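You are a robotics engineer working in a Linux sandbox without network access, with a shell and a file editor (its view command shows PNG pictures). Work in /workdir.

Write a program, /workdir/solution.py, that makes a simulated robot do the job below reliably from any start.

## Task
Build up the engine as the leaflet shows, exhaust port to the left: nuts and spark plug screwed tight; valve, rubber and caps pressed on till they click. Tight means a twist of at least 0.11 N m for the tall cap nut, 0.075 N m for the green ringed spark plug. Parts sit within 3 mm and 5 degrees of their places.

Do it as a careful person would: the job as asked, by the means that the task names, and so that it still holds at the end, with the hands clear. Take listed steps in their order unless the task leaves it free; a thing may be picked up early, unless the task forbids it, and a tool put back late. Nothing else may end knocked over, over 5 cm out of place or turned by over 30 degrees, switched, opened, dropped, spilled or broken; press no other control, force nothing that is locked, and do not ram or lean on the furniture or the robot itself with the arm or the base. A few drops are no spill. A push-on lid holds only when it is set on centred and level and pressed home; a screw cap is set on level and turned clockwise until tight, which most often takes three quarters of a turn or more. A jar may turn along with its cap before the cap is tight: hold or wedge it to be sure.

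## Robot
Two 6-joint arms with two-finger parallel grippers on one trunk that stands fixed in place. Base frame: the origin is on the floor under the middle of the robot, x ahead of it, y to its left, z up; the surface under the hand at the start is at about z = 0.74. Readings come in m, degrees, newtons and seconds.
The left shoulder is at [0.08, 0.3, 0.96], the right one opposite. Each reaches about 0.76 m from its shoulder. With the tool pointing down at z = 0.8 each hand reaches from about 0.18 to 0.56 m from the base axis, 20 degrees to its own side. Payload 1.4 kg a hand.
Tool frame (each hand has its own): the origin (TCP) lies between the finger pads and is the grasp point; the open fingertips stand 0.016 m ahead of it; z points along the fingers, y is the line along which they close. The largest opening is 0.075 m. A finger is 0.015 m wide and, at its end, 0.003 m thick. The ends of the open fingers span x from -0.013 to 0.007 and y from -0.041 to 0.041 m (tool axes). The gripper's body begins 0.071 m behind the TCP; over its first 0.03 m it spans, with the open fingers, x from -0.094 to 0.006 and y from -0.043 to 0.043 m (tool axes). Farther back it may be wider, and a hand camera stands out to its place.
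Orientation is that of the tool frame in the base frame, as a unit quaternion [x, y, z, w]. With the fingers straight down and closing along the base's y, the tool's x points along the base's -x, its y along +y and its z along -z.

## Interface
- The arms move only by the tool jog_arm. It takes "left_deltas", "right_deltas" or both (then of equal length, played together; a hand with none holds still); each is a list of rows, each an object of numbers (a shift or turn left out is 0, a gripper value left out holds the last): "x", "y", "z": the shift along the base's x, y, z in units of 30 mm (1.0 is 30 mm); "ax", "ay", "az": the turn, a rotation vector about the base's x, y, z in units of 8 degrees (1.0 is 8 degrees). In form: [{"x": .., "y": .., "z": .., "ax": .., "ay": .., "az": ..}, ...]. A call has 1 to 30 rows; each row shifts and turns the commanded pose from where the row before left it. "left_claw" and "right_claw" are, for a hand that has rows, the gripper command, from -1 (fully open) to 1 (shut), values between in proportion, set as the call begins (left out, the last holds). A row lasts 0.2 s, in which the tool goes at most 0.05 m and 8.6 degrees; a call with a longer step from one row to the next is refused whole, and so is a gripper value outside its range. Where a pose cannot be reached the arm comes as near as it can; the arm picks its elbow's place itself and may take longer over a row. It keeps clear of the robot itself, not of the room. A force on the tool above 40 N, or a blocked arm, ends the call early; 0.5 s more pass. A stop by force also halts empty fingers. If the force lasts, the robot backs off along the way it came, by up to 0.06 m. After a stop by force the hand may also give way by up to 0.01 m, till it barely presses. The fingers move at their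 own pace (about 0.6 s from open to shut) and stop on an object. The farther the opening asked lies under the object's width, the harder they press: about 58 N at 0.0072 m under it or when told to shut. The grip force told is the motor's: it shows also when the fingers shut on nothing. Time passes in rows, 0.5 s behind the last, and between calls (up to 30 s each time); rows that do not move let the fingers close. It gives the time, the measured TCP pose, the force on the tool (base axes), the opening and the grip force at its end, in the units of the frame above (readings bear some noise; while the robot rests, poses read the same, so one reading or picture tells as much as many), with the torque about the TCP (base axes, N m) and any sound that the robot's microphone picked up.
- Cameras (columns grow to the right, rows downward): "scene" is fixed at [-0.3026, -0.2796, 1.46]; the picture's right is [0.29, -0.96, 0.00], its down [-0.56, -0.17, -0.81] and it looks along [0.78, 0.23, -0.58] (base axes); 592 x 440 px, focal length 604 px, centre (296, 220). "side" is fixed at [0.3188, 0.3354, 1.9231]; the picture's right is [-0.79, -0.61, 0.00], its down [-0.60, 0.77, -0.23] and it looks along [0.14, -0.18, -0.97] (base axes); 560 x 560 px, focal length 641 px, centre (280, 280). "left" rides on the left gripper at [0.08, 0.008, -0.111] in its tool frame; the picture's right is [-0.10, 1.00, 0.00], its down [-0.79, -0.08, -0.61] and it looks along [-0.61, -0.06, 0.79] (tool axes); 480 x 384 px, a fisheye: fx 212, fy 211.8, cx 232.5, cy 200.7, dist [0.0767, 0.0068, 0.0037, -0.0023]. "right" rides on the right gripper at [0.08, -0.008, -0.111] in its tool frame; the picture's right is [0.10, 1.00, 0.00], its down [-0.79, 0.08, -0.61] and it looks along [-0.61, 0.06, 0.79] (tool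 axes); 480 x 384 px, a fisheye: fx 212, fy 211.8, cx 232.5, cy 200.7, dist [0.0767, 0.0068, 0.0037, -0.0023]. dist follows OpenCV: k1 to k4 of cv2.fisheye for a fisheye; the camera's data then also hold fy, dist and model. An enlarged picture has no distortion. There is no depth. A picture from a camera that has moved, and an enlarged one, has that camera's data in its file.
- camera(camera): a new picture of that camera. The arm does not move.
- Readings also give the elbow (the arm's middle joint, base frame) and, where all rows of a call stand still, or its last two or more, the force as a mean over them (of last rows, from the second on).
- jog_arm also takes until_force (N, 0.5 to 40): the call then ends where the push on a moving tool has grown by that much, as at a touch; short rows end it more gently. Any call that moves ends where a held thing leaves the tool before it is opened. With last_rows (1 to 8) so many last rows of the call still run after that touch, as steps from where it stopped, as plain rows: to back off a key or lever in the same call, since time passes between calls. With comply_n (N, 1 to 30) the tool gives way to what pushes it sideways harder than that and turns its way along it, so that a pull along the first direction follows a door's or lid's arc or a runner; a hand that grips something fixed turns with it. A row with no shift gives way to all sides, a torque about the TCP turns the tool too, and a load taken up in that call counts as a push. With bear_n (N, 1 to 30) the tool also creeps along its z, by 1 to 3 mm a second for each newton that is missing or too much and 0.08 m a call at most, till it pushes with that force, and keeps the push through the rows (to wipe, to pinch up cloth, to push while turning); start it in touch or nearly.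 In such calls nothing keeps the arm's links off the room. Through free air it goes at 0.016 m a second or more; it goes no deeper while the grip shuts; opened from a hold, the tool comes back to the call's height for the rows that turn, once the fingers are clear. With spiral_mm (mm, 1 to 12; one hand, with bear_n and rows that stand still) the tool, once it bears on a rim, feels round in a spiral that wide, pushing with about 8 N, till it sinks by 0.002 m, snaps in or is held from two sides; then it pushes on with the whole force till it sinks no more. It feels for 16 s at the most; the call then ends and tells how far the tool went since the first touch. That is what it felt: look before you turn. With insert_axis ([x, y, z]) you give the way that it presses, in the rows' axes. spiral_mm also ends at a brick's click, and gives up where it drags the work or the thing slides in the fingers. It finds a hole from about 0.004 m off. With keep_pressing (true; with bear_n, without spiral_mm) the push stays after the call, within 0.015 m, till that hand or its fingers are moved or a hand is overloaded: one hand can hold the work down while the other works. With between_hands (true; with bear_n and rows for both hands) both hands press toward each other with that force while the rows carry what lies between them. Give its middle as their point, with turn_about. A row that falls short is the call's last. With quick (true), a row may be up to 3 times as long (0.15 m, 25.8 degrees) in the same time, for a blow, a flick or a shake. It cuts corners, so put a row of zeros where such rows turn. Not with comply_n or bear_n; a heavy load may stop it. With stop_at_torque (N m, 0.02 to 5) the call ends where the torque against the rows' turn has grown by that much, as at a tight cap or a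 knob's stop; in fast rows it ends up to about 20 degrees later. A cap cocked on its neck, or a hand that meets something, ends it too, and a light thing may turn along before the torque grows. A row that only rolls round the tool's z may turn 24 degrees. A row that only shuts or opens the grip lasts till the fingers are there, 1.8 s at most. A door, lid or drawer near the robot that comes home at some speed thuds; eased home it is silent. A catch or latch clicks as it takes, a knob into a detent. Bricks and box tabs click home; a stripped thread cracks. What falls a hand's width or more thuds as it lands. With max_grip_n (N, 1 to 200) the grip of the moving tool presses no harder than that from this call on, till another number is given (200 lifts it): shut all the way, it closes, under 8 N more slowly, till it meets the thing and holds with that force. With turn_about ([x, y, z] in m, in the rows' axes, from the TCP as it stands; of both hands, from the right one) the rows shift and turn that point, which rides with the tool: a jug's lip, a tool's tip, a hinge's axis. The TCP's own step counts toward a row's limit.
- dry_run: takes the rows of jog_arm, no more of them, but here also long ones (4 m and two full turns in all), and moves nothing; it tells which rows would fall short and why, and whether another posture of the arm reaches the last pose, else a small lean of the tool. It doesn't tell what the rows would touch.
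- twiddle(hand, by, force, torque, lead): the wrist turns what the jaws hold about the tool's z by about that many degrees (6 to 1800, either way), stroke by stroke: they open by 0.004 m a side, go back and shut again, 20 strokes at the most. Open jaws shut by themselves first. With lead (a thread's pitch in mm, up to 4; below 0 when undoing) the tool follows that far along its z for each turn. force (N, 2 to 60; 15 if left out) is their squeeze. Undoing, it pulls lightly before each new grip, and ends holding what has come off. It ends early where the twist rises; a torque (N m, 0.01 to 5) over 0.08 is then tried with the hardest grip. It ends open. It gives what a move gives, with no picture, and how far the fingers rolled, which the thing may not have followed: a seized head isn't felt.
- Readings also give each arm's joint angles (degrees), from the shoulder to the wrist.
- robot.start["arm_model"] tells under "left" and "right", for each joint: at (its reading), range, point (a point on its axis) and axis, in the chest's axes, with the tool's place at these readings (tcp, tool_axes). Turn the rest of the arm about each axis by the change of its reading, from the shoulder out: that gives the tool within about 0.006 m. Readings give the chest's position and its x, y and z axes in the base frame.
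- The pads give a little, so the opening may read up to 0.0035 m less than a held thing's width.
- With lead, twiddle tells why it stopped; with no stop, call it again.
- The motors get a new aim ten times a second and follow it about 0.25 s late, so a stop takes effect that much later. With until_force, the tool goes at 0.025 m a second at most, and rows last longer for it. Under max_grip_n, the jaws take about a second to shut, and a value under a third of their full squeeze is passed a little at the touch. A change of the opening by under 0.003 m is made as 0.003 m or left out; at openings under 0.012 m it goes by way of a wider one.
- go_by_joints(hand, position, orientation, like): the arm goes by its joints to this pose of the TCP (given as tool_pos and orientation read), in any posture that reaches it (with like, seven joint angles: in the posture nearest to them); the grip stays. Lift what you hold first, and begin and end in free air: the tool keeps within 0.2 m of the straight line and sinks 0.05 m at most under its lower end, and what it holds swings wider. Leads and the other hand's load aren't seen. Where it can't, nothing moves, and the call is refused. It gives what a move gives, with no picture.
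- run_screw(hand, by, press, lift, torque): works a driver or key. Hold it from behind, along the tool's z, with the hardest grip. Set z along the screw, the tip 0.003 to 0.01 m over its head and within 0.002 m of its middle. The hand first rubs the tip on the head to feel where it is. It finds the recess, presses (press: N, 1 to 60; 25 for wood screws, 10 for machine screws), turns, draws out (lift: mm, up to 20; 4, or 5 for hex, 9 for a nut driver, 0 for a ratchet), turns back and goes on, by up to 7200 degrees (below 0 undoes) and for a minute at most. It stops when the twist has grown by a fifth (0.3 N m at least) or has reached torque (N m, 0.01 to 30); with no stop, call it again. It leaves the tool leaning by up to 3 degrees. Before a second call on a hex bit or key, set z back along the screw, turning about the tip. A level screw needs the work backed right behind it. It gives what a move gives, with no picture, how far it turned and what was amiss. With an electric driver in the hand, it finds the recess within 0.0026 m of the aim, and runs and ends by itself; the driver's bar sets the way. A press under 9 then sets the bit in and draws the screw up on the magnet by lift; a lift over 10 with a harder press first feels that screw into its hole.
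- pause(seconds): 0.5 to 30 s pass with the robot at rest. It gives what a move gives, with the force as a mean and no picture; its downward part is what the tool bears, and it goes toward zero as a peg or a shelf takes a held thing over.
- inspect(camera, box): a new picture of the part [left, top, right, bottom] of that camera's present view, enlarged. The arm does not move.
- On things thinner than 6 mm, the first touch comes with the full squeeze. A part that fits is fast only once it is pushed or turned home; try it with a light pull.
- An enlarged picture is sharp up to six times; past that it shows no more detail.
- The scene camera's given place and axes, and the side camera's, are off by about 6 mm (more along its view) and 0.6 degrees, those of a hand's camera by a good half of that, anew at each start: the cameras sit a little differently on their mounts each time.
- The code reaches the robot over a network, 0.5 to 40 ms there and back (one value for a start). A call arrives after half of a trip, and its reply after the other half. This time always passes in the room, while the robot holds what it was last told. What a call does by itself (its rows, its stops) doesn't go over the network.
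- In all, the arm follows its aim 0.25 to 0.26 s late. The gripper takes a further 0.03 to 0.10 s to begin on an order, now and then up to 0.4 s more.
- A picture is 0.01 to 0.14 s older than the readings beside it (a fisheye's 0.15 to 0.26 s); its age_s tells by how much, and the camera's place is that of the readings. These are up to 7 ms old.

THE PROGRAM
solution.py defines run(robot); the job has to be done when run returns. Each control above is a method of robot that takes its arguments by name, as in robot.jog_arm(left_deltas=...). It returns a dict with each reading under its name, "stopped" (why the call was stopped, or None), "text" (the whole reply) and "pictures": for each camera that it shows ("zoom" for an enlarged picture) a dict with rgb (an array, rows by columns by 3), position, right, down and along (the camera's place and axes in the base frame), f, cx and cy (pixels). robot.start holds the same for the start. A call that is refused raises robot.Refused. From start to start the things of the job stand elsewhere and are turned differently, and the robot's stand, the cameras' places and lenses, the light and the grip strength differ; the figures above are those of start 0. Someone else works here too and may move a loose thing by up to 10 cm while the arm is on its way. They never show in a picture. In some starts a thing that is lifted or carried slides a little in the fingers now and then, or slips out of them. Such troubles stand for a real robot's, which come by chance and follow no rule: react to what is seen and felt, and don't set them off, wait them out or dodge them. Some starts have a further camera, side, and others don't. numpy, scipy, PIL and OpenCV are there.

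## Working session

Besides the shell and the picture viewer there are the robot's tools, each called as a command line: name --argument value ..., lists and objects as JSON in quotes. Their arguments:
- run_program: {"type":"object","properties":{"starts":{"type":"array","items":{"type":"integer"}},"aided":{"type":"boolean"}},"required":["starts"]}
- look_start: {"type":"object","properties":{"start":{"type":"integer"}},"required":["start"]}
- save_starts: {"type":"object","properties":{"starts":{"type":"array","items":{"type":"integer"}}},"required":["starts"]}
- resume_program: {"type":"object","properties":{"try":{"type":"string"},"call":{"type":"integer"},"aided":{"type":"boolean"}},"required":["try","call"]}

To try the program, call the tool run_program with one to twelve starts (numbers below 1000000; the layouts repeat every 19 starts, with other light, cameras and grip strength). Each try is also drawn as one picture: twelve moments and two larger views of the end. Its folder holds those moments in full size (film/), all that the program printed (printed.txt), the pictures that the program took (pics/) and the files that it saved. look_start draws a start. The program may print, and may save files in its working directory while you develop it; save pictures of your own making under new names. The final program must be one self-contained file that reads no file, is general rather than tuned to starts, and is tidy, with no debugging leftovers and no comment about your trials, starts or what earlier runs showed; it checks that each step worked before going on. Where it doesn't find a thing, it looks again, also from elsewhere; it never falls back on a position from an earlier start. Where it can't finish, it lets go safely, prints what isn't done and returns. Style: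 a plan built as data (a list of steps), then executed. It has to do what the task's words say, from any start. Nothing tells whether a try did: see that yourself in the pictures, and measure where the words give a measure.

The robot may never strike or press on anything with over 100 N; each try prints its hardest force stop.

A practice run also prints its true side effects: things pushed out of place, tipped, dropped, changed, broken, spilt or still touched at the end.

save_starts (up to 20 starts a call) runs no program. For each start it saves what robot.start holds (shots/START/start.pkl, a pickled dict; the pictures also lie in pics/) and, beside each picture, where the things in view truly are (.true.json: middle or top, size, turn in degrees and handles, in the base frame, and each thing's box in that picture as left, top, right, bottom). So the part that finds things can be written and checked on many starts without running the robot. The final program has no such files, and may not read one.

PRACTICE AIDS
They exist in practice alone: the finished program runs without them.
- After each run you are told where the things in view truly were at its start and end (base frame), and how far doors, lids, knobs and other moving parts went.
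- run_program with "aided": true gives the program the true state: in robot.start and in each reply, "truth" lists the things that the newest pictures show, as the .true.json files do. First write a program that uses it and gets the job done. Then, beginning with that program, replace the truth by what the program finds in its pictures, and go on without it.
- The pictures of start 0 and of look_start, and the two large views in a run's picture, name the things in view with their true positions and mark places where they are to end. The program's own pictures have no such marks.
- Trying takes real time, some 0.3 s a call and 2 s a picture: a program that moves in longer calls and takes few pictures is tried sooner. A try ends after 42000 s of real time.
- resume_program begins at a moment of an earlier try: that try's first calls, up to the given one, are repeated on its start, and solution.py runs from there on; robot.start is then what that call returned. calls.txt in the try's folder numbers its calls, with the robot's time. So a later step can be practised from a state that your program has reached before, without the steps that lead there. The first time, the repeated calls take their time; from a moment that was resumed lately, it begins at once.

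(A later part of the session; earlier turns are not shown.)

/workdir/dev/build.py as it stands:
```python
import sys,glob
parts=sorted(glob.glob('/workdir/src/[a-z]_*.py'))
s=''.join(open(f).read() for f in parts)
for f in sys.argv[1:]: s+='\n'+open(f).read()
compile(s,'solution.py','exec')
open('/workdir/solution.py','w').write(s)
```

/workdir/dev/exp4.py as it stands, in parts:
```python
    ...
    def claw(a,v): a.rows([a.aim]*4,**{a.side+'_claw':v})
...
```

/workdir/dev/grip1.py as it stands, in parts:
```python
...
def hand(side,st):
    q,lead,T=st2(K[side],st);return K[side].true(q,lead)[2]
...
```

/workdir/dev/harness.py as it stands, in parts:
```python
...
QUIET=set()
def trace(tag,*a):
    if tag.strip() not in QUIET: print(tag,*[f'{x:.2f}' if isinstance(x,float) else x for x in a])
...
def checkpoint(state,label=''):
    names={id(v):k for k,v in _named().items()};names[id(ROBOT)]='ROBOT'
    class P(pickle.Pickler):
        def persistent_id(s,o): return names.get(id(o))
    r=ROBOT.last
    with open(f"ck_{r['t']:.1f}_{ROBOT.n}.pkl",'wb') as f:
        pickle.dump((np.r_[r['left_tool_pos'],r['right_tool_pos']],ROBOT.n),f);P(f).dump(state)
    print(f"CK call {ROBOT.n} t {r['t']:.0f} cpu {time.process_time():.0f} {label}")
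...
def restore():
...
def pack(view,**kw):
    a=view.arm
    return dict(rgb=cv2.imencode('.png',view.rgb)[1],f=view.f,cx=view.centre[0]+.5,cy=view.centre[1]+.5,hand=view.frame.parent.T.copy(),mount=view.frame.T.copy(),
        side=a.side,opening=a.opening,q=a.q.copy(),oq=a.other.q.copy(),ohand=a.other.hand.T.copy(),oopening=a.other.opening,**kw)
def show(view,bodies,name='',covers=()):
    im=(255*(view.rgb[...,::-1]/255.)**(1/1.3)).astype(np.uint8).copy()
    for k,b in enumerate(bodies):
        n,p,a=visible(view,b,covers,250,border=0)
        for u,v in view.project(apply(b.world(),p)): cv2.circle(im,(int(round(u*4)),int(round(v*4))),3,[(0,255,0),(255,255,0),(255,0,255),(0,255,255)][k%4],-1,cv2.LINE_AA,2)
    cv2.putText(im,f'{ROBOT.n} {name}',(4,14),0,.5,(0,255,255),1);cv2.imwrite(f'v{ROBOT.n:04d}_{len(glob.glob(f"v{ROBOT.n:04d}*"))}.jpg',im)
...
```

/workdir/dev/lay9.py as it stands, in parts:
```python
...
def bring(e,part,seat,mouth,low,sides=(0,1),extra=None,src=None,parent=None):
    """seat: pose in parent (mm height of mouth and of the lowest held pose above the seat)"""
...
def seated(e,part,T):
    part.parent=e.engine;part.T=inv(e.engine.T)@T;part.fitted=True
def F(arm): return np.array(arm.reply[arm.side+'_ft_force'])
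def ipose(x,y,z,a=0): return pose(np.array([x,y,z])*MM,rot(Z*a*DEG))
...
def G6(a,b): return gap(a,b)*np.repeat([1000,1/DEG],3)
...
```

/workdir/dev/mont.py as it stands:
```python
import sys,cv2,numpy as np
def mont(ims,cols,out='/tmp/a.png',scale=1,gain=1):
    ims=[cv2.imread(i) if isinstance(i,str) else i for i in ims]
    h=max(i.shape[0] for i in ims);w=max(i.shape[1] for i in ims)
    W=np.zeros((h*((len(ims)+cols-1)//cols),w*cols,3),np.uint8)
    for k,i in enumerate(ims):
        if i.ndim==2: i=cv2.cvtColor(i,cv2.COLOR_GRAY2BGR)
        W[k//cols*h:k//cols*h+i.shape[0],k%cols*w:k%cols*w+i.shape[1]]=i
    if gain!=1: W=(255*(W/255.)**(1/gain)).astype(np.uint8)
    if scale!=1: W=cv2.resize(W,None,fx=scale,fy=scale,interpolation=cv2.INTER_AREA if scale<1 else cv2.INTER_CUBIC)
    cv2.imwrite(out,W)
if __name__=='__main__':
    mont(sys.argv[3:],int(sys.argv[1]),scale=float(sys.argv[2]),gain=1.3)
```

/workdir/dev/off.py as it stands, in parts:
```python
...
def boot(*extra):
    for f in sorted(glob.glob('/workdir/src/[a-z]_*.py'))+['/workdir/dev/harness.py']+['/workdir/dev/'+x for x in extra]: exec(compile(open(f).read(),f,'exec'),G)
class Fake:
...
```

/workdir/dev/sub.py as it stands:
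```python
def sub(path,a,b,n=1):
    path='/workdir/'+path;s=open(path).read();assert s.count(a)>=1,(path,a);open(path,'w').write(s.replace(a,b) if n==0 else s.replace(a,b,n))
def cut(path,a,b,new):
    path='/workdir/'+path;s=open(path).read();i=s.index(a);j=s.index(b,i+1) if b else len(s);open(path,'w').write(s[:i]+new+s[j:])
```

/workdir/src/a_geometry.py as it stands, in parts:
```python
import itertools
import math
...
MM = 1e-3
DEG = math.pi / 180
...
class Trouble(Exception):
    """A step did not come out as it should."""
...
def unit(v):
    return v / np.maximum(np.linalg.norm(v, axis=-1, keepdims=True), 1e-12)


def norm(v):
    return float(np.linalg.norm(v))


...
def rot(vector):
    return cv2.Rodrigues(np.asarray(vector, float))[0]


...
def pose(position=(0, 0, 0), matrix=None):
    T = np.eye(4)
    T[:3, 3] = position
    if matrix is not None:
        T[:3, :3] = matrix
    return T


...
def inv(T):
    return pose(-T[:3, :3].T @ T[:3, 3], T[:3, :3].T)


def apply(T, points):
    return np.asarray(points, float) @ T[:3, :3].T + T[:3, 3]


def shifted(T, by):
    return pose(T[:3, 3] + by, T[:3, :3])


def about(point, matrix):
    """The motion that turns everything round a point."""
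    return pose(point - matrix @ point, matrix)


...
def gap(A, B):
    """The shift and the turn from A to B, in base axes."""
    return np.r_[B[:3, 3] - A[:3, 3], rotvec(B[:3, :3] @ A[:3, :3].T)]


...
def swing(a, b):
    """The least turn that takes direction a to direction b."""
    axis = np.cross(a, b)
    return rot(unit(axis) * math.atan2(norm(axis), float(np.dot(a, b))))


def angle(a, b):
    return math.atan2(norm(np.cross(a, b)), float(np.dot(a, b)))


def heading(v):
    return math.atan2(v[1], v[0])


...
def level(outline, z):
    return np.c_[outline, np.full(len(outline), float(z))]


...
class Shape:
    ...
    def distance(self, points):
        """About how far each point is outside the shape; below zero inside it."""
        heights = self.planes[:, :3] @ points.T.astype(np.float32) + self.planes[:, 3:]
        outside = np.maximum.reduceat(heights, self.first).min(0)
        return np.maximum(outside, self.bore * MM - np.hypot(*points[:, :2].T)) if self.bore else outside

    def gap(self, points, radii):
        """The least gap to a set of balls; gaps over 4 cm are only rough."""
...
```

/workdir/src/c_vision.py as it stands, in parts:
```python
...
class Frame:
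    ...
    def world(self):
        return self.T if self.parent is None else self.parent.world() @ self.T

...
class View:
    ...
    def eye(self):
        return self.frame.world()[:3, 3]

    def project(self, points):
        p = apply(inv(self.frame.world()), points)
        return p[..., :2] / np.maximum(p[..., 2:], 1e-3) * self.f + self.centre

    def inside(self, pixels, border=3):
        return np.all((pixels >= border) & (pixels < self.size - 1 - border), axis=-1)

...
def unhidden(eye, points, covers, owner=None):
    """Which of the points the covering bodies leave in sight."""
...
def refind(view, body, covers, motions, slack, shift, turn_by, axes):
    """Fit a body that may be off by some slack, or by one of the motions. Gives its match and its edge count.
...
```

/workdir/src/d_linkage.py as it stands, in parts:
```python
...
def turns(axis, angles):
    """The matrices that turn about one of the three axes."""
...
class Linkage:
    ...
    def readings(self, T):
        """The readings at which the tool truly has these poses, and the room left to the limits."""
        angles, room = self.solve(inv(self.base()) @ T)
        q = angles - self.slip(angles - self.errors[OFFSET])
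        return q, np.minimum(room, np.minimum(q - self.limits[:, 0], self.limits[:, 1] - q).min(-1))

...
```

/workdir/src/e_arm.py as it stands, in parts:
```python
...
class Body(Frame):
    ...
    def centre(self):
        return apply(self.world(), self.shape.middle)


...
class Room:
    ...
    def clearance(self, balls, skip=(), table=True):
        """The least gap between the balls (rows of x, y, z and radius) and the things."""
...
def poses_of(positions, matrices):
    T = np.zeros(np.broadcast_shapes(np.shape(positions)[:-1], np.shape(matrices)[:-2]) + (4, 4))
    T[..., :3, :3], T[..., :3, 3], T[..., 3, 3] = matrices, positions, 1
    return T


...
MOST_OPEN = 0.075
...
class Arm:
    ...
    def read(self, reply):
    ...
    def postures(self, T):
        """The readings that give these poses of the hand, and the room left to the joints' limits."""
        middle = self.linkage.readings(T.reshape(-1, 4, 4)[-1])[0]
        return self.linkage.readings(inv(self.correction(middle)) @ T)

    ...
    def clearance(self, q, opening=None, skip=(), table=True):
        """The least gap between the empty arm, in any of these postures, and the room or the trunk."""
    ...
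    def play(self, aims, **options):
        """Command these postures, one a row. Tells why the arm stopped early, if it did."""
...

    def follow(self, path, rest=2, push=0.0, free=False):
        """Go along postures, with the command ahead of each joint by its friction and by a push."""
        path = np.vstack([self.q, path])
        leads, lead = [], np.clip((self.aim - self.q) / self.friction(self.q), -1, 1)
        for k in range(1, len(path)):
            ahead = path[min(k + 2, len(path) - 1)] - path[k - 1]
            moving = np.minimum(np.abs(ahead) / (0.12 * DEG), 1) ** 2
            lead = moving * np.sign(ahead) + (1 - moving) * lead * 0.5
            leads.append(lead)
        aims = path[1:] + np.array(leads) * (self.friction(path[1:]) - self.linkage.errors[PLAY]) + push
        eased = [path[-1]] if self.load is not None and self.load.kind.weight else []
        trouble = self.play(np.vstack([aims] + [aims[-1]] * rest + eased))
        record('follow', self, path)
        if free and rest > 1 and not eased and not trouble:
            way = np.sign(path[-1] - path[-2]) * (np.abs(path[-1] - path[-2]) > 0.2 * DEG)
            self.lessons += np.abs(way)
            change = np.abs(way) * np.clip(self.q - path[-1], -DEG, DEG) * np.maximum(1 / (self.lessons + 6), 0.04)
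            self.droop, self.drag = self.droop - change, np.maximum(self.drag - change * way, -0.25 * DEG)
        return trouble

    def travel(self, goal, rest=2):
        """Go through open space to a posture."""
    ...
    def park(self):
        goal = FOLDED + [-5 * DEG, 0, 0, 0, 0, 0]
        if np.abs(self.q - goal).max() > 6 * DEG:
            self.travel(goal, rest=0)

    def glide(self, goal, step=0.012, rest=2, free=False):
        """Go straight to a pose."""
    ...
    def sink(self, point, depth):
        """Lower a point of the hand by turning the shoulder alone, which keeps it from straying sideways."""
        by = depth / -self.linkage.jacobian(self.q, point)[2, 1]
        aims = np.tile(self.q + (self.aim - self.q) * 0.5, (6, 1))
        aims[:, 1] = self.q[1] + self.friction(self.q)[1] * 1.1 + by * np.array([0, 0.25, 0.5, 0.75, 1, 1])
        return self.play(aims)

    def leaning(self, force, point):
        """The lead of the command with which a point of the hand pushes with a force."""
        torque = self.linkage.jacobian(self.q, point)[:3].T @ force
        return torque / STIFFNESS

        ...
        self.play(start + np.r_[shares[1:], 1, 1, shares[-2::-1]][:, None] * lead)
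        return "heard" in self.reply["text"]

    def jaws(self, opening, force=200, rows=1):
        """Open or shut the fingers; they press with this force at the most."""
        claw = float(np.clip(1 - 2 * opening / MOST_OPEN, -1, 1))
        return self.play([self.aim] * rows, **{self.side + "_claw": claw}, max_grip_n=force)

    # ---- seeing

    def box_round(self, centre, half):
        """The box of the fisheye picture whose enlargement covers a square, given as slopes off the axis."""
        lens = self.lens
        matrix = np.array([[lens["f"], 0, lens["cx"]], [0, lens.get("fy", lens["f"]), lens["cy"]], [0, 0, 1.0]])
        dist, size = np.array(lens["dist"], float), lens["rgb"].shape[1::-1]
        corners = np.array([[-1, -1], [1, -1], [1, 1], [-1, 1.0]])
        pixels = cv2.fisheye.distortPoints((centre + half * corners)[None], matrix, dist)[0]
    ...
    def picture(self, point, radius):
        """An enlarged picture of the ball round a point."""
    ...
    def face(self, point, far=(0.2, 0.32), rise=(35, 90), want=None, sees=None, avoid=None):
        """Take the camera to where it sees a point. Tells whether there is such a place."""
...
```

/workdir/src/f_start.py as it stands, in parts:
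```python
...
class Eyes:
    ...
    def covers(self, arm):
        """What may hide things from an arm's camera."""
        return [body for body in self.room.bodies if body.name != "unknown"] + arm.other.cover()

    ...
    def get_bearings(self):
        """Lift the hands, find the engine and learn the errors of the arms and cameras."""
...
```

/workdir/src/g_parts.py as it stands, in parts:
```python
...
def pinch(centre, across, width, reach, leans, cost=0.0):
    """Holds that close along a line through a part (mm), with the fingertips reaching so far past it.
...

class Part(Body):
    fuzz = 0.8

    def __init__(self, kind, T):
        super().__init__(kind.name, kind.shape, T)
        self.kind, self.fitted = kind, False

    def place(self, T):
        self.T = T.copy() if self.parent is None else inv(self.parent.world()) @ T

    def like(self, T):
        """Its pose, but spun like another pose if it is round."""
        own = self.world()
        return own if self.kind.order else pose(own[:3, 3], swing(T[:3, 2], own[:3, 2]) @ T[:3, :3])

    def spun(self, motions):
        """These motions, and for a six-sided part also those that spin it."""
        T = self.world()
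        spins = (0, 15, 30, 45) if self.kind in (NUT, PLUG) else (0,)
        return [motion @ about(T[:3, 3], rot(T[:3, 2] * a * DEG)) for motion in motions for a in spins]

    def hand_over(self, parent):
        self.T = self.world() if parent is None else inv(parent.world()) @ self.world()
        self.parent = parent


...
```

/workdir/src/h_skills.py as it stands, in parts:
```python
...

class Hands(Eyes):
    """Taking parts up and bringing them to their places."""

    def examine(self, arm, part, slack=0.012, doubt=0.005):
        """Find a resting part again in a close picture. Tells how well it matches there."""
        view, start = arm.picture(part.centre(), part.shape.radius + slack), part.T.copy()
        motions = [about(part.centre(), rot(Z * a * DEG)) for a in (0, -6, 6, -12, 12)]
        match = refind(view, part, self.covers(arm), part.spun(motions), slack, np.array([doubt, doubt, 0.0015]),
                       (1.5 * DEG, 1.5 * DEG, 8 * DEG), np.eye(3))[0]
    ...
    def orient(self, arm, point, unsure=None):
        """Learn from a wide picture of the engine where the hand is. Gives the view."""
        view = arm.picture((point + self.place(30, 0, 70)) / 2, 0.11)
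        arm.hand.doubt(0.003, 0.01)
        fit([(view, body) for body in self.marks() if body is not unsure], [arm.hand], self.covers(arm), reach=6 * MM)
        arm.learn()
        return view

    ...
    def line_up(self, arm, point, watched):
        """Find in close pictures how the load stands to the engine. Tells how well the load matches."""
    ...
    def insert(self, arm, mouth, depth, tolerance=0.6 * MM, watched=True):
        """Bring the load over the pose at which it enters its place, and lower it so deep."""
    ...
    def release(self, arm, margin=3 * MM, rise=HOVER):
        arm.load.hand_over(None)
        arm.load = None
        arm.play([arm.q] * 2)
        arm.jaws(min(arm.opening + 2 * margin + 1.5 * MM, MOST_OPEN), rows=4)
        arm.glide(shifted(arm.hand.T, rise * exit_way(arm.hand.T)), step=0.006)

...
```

```bash
cd /workdir/dev; python3 - <<'EOF'
from sub import *
sub('src/e_arm.py','''    def follow(self, path, rest=2, push=0.0, free=False):
        """Go along postures, with the command ahead of each joint by its friction and by a push."""''','''    def follow(self, path, rest=2, push=0.0, free=False, wait=0, **options):
        """Go along postures, with the command ahead of each joint by its friction and by a push."""''')
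sub('src/e_arm.py','trouble = self.play(np.vstack([aims] + [aims[-1]] * rest + eased))','trouble = self.play(np.vstack([self.q] * wait + [aims] + [aims[-1]] * rest + eased), **options)')
cut('src/e_arm.py','    def jaws(','    # ---- seeing','''    def claw(self, opening, force=200):
        """The order to open or shut the fingers; they press with this force at the most."""
        return {self.side + "_claw": float(np.clip(1 - 2 * opening / MOST_OPEN, -1, 1)), "max_grip_n": force}

    def jaws(self, opening, force=200, rows=1):
        return self.play([self.aim] * rows, **self.claw(opening, force))

''')
open('/workdir/src/h_skills.py','a').write('''
    def stroke(self, part, seat, thread):
        """The arm and the hand poses of the longest clockwise stroke that can be made on a seated part."""
        options = []
        for arm, lean in itertools.product(self.arms, range(24, 60, 6)):
            hold = pinch((0, 0, thread.height), Y, 0, 3, [lean])[0][0]
            yaws = heading(seat[:3, 3] - arm.linkage.foot) - np.arange(-120, 121, 5) * DEG
            poses = poses_of(seat[:3, 3], turns(2, yaws)) @ hold
            q, room = arm.linkage.readings(poses)
            room = np.minimum(room, arm.linkage.readings(poses_of(poses[:, :3, 3] + 0.012 * Z, poses[:, :3, :3]))[1])
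            room = [r if r > 0 and arm.clearance(one[None], thread.opening, [part]) > MM else -1 for one, r in zip(q, room)]
            for steps in (24, 12):
                windows = np.lib.stride_tricks.sliding_window_view(room, steps + 1).min(1)
                first = int(windows.argmax())
                if windows[first] > 3 * DEG:
                    cost = 24 / steps + lean / 90 + 2 * math.exp(-windows[first] / (5 * DEG))
                    options.append((cost, arm, poses[first:first + steps + 1]))
        if not options:
            raise Trouble(f"no hand can turn the {part.name}")
        return min(options, key=lambda option: option[0])[1:]

    def gauge(self, arm, part, seat):
        """How high a part on its thread stands over its seat."""
        self.orient(arm, seat[:3, 3], part)
        view, start = arm.picture(part.centre(), part.shape.radius + 0.01), part.world()
        part.place(pose((*seat[:2, 3], start[2, 3]), swing(start[:3, 2], Z) @ start[:3, :3]))
        match = refind(view, part, self.covers(arm), part.spun([np.eye(4)]), 0.005, np.array([0.0005, 0.0005, 0.003]),
                       (2 * DEG, 2 * DEG, 10 * DEG), np.eye(3))[0]
        show(view, [part], 'gauge')
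        trace('gauge', match, gap(seat, part.world())[:3] * 1000, angle(part.world()[:3, 2], Z) / DEG)
        if match < 0.55:
            raise Trouble(f"the {part.name} is not on its thread")
        return gap(seat, part.world())[2]

    def screw(self, part, seat, thread):
        """Turn a part that stands on its thread till the fingers slip on it."""
        arm, poses = self.stroke(part, seat, thread)
        trace('stroke', arm.side, len(poses), angle(poses[0, :3, 2], -Z) / DEG)
        arm.other.park()
        arm.jaws(thread.opening)
        height = gap(seat, part.world())[2]
        rise = (part.shape.high[2] - thread.height * MM + 0.02) * Z
        arm.travel(arm.postures(shifted(poses[0], height * Z + rise))[0], rest=3)

        def path():
            return arm.postures(poses_of(poses[:, :3, 3] + height * Z, poses[:, :3, :3]))[0]

        def turn_once(**claw):
            twists = []
            for piece, options in ((path()[1:-6], claw), (path()[-6:], {})):
                arm.follow(piece, rest=1, push=arm.leaning(-2 * Z, seat[:3, 3]), **options)
                twists.append(arm.reply[arm.side + "_ft_torque"][2])
            arm.follow(path()[-2::-2], wait=4, **arm.claw(thread.opening))
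            return np.array(twists)

        height = self.gauge(arm, part, seat)
        arm.glide(shifted(poses[0], height * Z), step=0.006)
        idle, slips = turn_once(), 0
        for count in range(1, 30 * 24 // len(poses) * 2):
            twist = np.max(turn_once(wait=7, **arm.claw(0, thread.grip)) - idle)
            trace('twist', twist, idle)
            slips = slips + 1 if twist > thread.twist else 0
            if slips == 2 or count % 4 == 0:
                height = self.gauge(arm, part, seat)
            if slips == 2:
                break
        arm.glide(shifted(arm.hand.T, rise), step=0.008)
        return slips == 2 and height < 1.5 * MM
''')
sub('src/g_parts.py','class Part(Body):','''Thread = collections.namedtuple("Thread", "height opening grip twist")
NUT_THREAD = Thread(21, 0.024, 22, 0.11)
PLUG_THREAD = Thread(48, 0.024, 30, 0.075)


class Part(Body):''')
sub('src/a_geometry.py','import itertools','import collections\nimport itertools')
EOF
cat > exp19.py <<'EOF'
def script(robot,e):
    P=e.P;QUIET.update(['step','settle','line up'])
    part=P['n1'];seated(e,part,part.world())
    part=P['plug'];arm,at_=bring(e,part,ipose(0,0,159),12,3)
    checkpoint(e,'plug held')
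    tool=e.insert(arm,lambda:at_(12),5*MM,.8*MM)
    arm.sink(part.world()[:3,3],4*MM);e.line_up(arm,at_(0)[:3,3],False);print('sunk',G6(at_(0),part.world()),F(arm))
    checkpoint(e,'plug in')
    e.release(arm,margin=4*MM,rise=.04)
    print(e.screw(part,at_(0),PLUG_THREAD));seated(e,part,part.world())
    checkpoint(e,'plug tight')
EOF
python3 build.py harness.py lay9.py exp19.py
```

```text
(no output)
```

resume_program --try "043_start9" --call 714

```text
start 9: the program ran to its end; ended at 908 s after 6 calls; force stops 0; side effects: none; picture: runs/044_start9/film.png
truly, at the start (base frame, m): base gasket middle [0.32, 0.125, 0.755], turned -105.0 degrees; copper head gasket middle [0.351, 0.241, 0.755], turned -105.0 degrees; finned barrel middle [0.511, 0.103, 0.777], turned 93.0 degrees; cylinder head middle [0.511, 0.3, 0.756], turned -16.0 degrees; hollow dowel middle [0.662, 0.052, 0.748], turned -68.0 degrees; hollow dowel middle [0.408, -0.37, 0.748], turned -119.0 degrees; thick washer middle [0.308, -0.025, 0.756], turned -90.0 degrees; thick washer middle [0.308, -0.075, 0.756], turned -90.0 degrees; thick washer middle [0.308, -0.125, 0.756], turned -90.0 degrees; thick washer middle [0.308, -0.175, 0.756], turned -90.0 degrees; tall cap nut middle [0.392, -0.057, 0.752], turned 65.0 degrees; tall cap nut middle [0.405, -0.104, 0.747], turned -170.0 degrees; tall cap nut middle [0.35, -0.125, 0.761], turned -90.0 degrees; tall cap nut middle [0.293, -0.274, 0.747], turned -171.0 degrees; green ringed spark plug middle [0.586, -0.253, 0.75], turned -114.0 degrees; plug cap middle [0.474, -0.322, 0.75], turned -133.0 degrees
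truly, at the end (base frame, m): finned barrel middle [0.49, -0.08, 0.86], turned -90.0 degrees; cylinder head middle [0.49, -0.09, 0.915], turned -89.0 degrees; thick washer middle [0.308, -0.076, 0.756], turned -90.0 degrees; thick washer middle [0.308, -0.125, 0.756], turned -90.0 degrees; thick washer middle [0.308, -0.175, 0.756], turned -90.0 degrees; tall cap nut middle [0.392, -0.057, 0.752], turned 65.0 degrees; tall cap nut middle [0.405, -0.104, 0.747], turned -170.0 degrees; tall cap nut middle [0.461, -0.119, 0.926], turned -162.0 degrees; tall cap nut middle [0.293, -0.274, 0.747], turned -171.0 degrees; green ringed spark plug middle [0.603, -0.164, 0.749], turned -89.0 degrees; plug cap middle [0.474, -0.322, 0.75], turned -133.0 degrees; reed valve middle [0.671, -0.254, 0.762], turned 67.0 degrees; inlet rubber middle [0.353, -0.419, 0.755], turned -105.0 degrees; oil filler cap middle [0.478, -0.23, 0.83], turned -17.0 degrees; drilled block middle [0.5, -0.42, 0.754], turned -90.0 degrees; parts board middle [0.335, -0.1, 0.747], turned -90.0 degrees
  File "solution.py", line 1889, in take
    raise Trouble(f"the {part.name} is not where it was")
<run_path>.Trouble: the plug is not where it was
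```

```bash
cd /workdir/runs/044_start9; cut -c1-200 log.txt | head -90; grep -v "stopped=None" replies.txt | cut -c1-250 | head -5; grep heard replies.txt | cut -c1-200
```

```text
resumed /workdir/runs/043_start9/ck_898.5_714.pkl 898.5 [ 0.2  0.  -0.2 -0.1  0.1 -0.2]
examine plug 0.88 [0.33 1.32 0.  ] [-0.02 -0.    0.3 ]
plan plug cost 2.03 cpu 0.3 [('right', 'lean 72', 21, [-0.0, 0.0, 0.16], 1.0)]
level [[  0.93   0.72]
 [ 10.   310.  ]] [ 0.86 -0.24  0.9 ] [0.08 0.02 0.01]
examine plug 0.23 [-10.79  -9.27   1.6 ] [-13.92 -26.18  -8.05]
Traceback (most recent call last):
  File "solution.py", line 2174, in run
    try: script(ROBOT,restore())
         ~~~~~~^^^^^^^^^^^^^^^^^
  File "solution.py", line 2247, in script
    part=P['plug'];arm,at_=bring(e,part,ipose(0,0,159),12,3)
                           ~~~~~^^^^^^^^^^^^^^^^^^^^^^^^^^^^
  File "solution.py", line 2206, in bring
    e.take(m,part)
    ~~~~~~^^^^^^^^
  File "solution.py", line 1889, in take
    raise Trouble(f"the {part.name} is not where it was")
<run_path>.Trouble: the plug is not where it was
```

```bash
cd /workdir/dev; python3 - <<'EOF'
s=open('exp19.py').read()
s=s.replace("    part=P['plug'];arm","""    e.arms[1].glide(shifted(e.arms[1].hand.T,.05*Z))
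    p=P['plug'];p.T=shifted(about(p.centre(),rot(Z*25*DEG))@p.T,[.017,.089,0])
    part=P['plug'];arm""")
open('exp19.py','w').write(s)
EOF
python3 build.py harness.py lay9.py exp19.py; cd ../runs; tail -3 044_start9/calls.txt | cut -c1-200; python3 - <<'EOF'
import pickle,glob,numpy as np,io
# make the checkpoint of 043 valid for the moment after the last call of 044
src=glob.glob('/workdir/runs/043_start9/ck_898*')[0];print(src)
EOF
grep -n "def restore" -A9 ../dev/harness.py | head -3
```

```text
718 907.6 s jog_arm
719 907.7 s inspect
720 907.8 s inspect
/workdir/runs/043_start9/ck_898.5_714.pkl
38:def restore():
39-    r=ROBOT.start
40-    if r['t']==0: return None
```

```bash
cd /workdir/dev; python3 - <<'EOF'
from sub import *
sub('dev/harness.py','''    try: script(ROBOT,restore())
    except Exception: traceback.print_exc(file=sys.stdout)''','''    global STATE
    STATE=restore()
    try: script(ROBOT,STATE)
    except Exception:
        traceback.print_exc(file=sys.stdout)
        if STATE is not None: checkpoint(STATE,'crash')''')
s=open('exp19.py').read()
s=s.replace("    e.arms[1].glide(shifted","    try: bring(e,P['plug'],ipose(0,0,159),12,3)\n    except Trouble as t: print(t)\n    e.arms[1].glide(shifted")
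open('exp19.py','w').write(s)
EOF
python3 build.py harness.py lay9.py exp19.py
```

```text
(no output)
```

resume_program --try "043_start9" --call 714

```text
start 9: the program ran to its end; ended at 912 s after 9 calls; force stops 0; side effects: none; picture: runs/045_start9/film.png
truly, at the start (base frame, m): base gasket middle [0.32, 0.125, 0.755], turned -105.0 degrees; copper head gasket middle [0.351, 0.241, 0.755], turned -105.0 degrees; finned barrel middle [0.511, 0.103, 0.777], turned 93.0 degrees; cylinder head middle [0.511, 0.3, 0.756], turned -16.0 degrees; hollow dowel middle [0.662, 0.052, 0.748], turned -68.0 degrees; hollow dowel middle [0.408, -0.37, 0.748], turned -119.0 degrees; thick washer middle [0.308, -0.025, 0.756], turned -90.0 degrees; thick washer middle [0.308, -0.075, 0.756], turned -90.0 degrees; thick washer middle [0.308, -0.125, 0.756], turned -90.0 degrees; thick washer middle [0.308, -0.175, 0.756], turned -90.0 degrees; tall cap nut middle [0.392, -0.057, 0.752], turned 65.0 degrees; tall cap nut middle [0.405, -0.104, 0.747], turned -170.0 degrees; tall cap nut middle [0.35, -0.125, 0.761], turned -90.0 degrees; tall cap nut middle [0.293, -0.274, 0.747], turned -171.0 degrees; green ringed spark plug middle [0.586, -0.253, 0.75], turned -114.0 degrees; plug cap middle [0.474, -0.322, 0.75], turned -133.0 degrees
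truly, at the end (base frame, m): finned barrel middle [0.49, -0.08, 0.86], turned -90.0 degrees; cylinder head middle [0.49, -0.09, 0.915], turned -89.0 degrees; thick washer middle [0.308, -0.076, 0.756], turned -90.0 degrees; thick washer middle [0.308, -0.125, 0.756], turned -90.0 degrees; thick washer middle [0.308, -0.175, 0.756], turned -90.0 degrees; tall cap nut middle [0.392, -0.057, 0.752], turned 65.0 degrees; tall cap nut middle [0.405, -0.104, 0.747], turned -170.0 degrees; tall cap nut middle [0.461, -0.119, 0.926], turned -162.0 degrees; tall cap nut middle [0.293, -0.274, 0.747], turned -171.0 degrees; green ringed spark plug middle [0.603, -0.164, 0.749], turned -89.0 degrees; plug cap middle [0.474, -0.322, 0.75], turned -133.0 degrees; reed valve middle [0.671, -0.254, 0.762], turned 67.0 degrees; inlet rubber middle [0.353, -0.419, 0.755], turned -105.0 degrees; oil filler cap middle [0.478, -0.23, 0.83], turned -17.0 degrees; drilled block middle [0.5, -0.42, 0.754], turned -90.0 degrees; parts board middle [0.335, -0.1, 0.747], turned -90.0 degrees
                                   ^^^^^^^^^^^^^^^^^^^^^
<run_path>.Trouble: gone
CK call 723 t 912 cpu 1 crash
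```

```bash
cd /workdir/runs/045_start9; cut -c1-200 log.txt | head -90; grep -v "stopped=None" replies.txt | cut -c1-250 | head -5; grep heard replies.txt | cut -c1-200
```

```text
resumed /workdir/runs/043_start9/ck_898.5_714.pkl 898.5 [ 0.2  0.  -0.2 -0.1  0.1 -0.2]
examine plug 0.89 [0.14 1.3  0.06] [ 0.19 -0.14  0.59]
plan plug cost 2.01 cpu 0.3 [('right', 'lean 72', 21, [0.0, 0.0, 0.16], 1.0)]
level [[  0.92   0.72]
 [ 10.   329.  ]] [ 0.82 -0.29  0.97] [ 0.17  0.02 -0.04]
examine plug 0.27 [-10.12  -9.67   2.1 ] [ -6.52 -13.88  -9.37]
the plug is not where it was
examine plug 0.57 [ 3.44  3.09 -0.71] [  0.14 -31.86  -1.77]
Traceback (most recent call last):
  File "solution.py", line 2176, in run
    try: script(ROBOT,STATE)
         ~~~~~~^^^^^^^^^^^^^
  File "solution.py", line 2255, in script
    part=P['plug'];arm,at_=bring(e,part,ipose(0,0,159),12,3)
                           ~~~~~^^^^^^^^^^^^^^^^^^^^^^^^^^^^
  File "solution.py", line 2208, in bring
    look(e,part)
    ~~~~^^^^^^^^
  File "solution.py", line 2246, in look
    if e.examine(arm,part,.02)<.6: raise Trouble('gone')
                                   ^^^^^^^^^^^^^^^^^^^^^
<run_path>.Trouble: gone
CK call 723 t 912 cpu 1 crash
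```

```bash
cd /workdir/runs/045_start9; ls v*; python3 ../../dev/mont.py 3 0.8 v0716_0.jpg v0720_0.jpg v0723_0.jpg
```

```text
v0716_0.jpg
v0719_0.jpg
v0720_0.jpg
v0723_0.jpg
```

View /tmp/a.png

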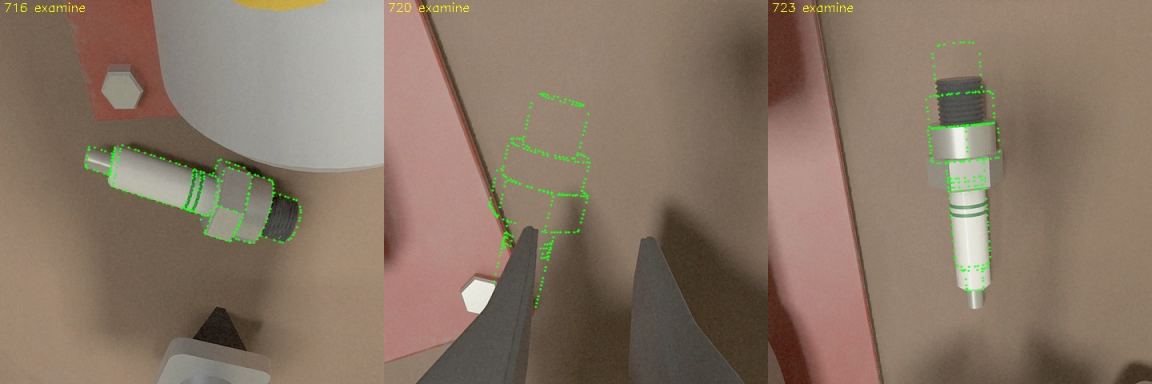

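```bash
cd /workdir/dev
cat exp5.py; sed -n 1,76p lib.py | grep -n "^def" ; python3 mont.py 5 0.5 $(for k in 0 1 2 8 10 11 12 13 14 16; do ls ../shots/$k/pics/*side.png; done)
```

```text
def run(robot):
    e=Eyes(robot);out=dict(start={k:v for k,v in robot.start.items() if k!='pictures'},views=[])
    try:
        e.get_bearings();print('bearings',e.arms[0].reply['t'],e.arms[1].reply['t'],len(e.sightings),time.process_time())
        cells=apply(e.engine.T,level(np.array(list(itertools.product(np.arange(-.52,.51,.025),np.arange(-.25,.3,.025)))),.01))
        loc=apply(inv(e.engine.T),cells)
        cells=cells[(cells[:,0]>.16)&(e.engine.shape.distance(loc)>.012)&~((loc[:,0]<.0)&(loc[:,1]>.2))]
        wanted=np.full(len(cells),2.);tries=np.zeros(len(cells))
        near=np.linalg.norm(cells[:,None]-cells,axis=2)
        for rnd in range(12):
            w=wanted*(tries<2)*(wanted>0)
            if w.sum()<3: break
            k=np.argmax(((near<.2)@w)*(w>0));target=cells[k];tries[near[k]<.06]+=1
            arm=min(e.arms,key=lambda a:norm(a.linkage.foot-target));arm.other.park()
            if not arm.face(target,far=(.33,.45),rise=(45,90),sees=lambda eye:not e.engine.shape.hides(apply(inv(e.engine.T),eye),apply(inv(e.engine.T),target[None]),.005)[0]): print('no view',target);continue
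            probe=View(dict(rgb=np.zeros((480,600,3),np.uint8),f=220,cx=300,cy=230),Frame(arm.mount,arm.hand))
            way=probe.eye()-cells;far=np.linalg.norm(way,axis=1)
            covers=e.covers(arm)+arm.fingers+[arm.palm]
            ok=probe.inside(probe.project(cells))&(far<.55)&(way[:,2]/far>.6)&unhidden(probe,cells,covers)&(wanted>0)
            for t in range(8):
                gain=(near<.1)@(ok*1.)
                j=np.argmax(gain*ok)
                if not ok.any() or (gain[j]<8 and t): break
                v=arm.picture(cells[ok&(near[j]<.1)].mean(0),.11);got=ok&v.inside(v.project(cells),25)
                wanted[got]-=1;ok&=~got;ok[j]=False;out['views'].append(pack(v,stop=rnd))
        print('survey',rnd,len(out['views']),(wanted==2).sum(),(wanted==1).sum(),arm.reply['t'],time.process_time())
    except Exception: traceback.print_exc()
    out.update(engine=e.engine.T,errors=[a.linkage.errors for a in e.arms],mounts=[a.mount for a in e.arms],sightings=[(s[0] is e.arms[1].linkage,)+s[1:] for s in e.sightings])
    pickle.dump(out,open('data.pkl','wb'))
5:def trace(*a): print(*a)
6:def campose(P): return pose(P['position'],cv2.Rodrigues(cv2.Rodrigues(np.c_[P['right'],P['down'],P['along']])[0])[0])
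7:def draw(view,bodies,covers=(),most=3000,scale=1,gain=1.3,img=None,col=None):
29:def shape_fit(builder,p,names,items,rounds=((10,3),(6,1.5),(4,1),(4,.8)),most=1200,prior=5.,refit=True):
61:def undist(P,f=260,n=(560,480)):
66:def unpack(d):
70:def ortho(views,E,cell=.8,z=0.004,xr=(-570,520),yr=(-270,320)):
```

View /tmp/a.png

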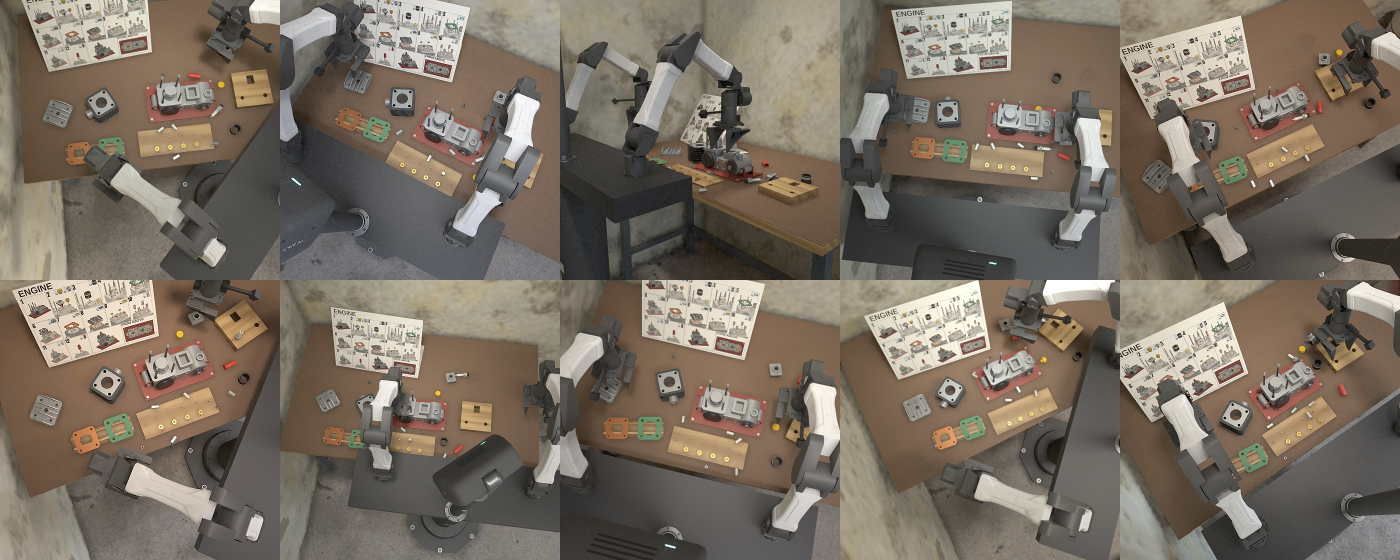

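```bash
cd /workdir/dev; cat > ../src/g_survey.py <<'EOF'


# ---------------------------------------------------------------- finding the things on the bench

class Survey(Eyes):
    """Looking over the bench."""

    def bench_cells(self):
        grid = np.array(list(itertools.product(np.arange(-0.54, 0.53, 0.025), np.arange(-0.25, 0.33, 0.025))))
        cells = apply(self.engine.T, level(grid, 0.01))
        return cells[(cells[:, 0] > 0.17) & (self.engine.shape.distance(level(grid, 0.014)) > 0.003)]

    def scan(self, cells, times, far=(0.33, 0.45)):
        """Stop by stop, the pictures that show each of these points from so many places."""
        wanted, tries = np.full(len(cells), times), np.zeros(len(cells))
        apart = np.linalg.norm(cells[:, None] - cells, axis=2)
        for _ in range(7 * times):
            worth = wanted * (tries < times)
            if worth.sum() < max(len(cells) / 60, 1):
                return
            chosen = np.argmax((apart < 0.2) @ worth * (worth > 0))
            target = cells[chosen]
            tries[apart[chosen] < 0.06] += 1
            arm = min(self.arms, key=lambda one: norm(one.linkage.foot - target))
            arm.other.park()
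            covers = self.covers(arm)
            if not arm.face(target, far, (45, 90), sees=lambda eye: unhidden(eye, target[None], covers)[0]):
                continue
            views = [arm.picture(target, 0.3)]
            way = views[0].eye() - cells
            local = apply(inv(views[0].frame.world()), cells)
            todo = (wanted > 0) & (np.linalg.norm(way, axis=1) < 0.55) & (unit(way)[:, 2] > 0.6)
            todo &= np.all(np.abs(local[:, :2]) < local[:, 2:] * [1.3, 1.0], axis=1)
            todo[todo] = unhidden(views[0].eye(), cells[todo], covers + views[0].covers)
            while todo.any() and len(views) < 9:
                gain = (apart < 0.1) @ (todo * 1.0) * todo
                if gain.max() < 6 and len(views) > 1:
                    break
                views.append(arm.picture(cells[todo & (apart[gain.argmax()] < 0.1)].mean(0), 0.11))
                shown = todo & views[-1].inside(views[-1].project(cells), 25)
                wanted[shown] -= 1
                todo[shown], todo[gain.argmax()] = False, False
            yield views
EOF
cd ../src; git init -q .. 2>/dev/null; mv g_survey.py gs_survey.py; cd ../dev; sed -i 's/\[a-z\]_\*\.py/[a-z]*_*.py/' build.py off.py lib.py; python3 - <<'EOF'
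from sub import *
sub('src/h_skills.py','class Hands(Eyes):','class Hands(Survey):')
EOF
cat > exp20.py <<'EOF'
def script(robot,e):
    global STATE
    e=STATE=Hands(robot);e.get_bearings();print('bearings',robot.last['t'],len(e.sightings),time.process_time());checkpoint(e,'bearings')
    out=[]
    for k,views in enumerate(e.scan(e.bench_cells(),2)): out+=[pack(v,stop=k,wide=v is views[0]) for v in views]
    pickle.dump(out,open('views.pkl','wb'));print('stops',k+1,'views',len(out));checkpoint(e,'scanned')
EOF
ls ../src; python3 build.py harness.py exp20.py
```

```text
a_geometry.py
b_shapes.py
c_vision.py
d_linkage.py
e_arm.py
f_start.py
g_parts.py
gs_survey.py
h_skills.py
```

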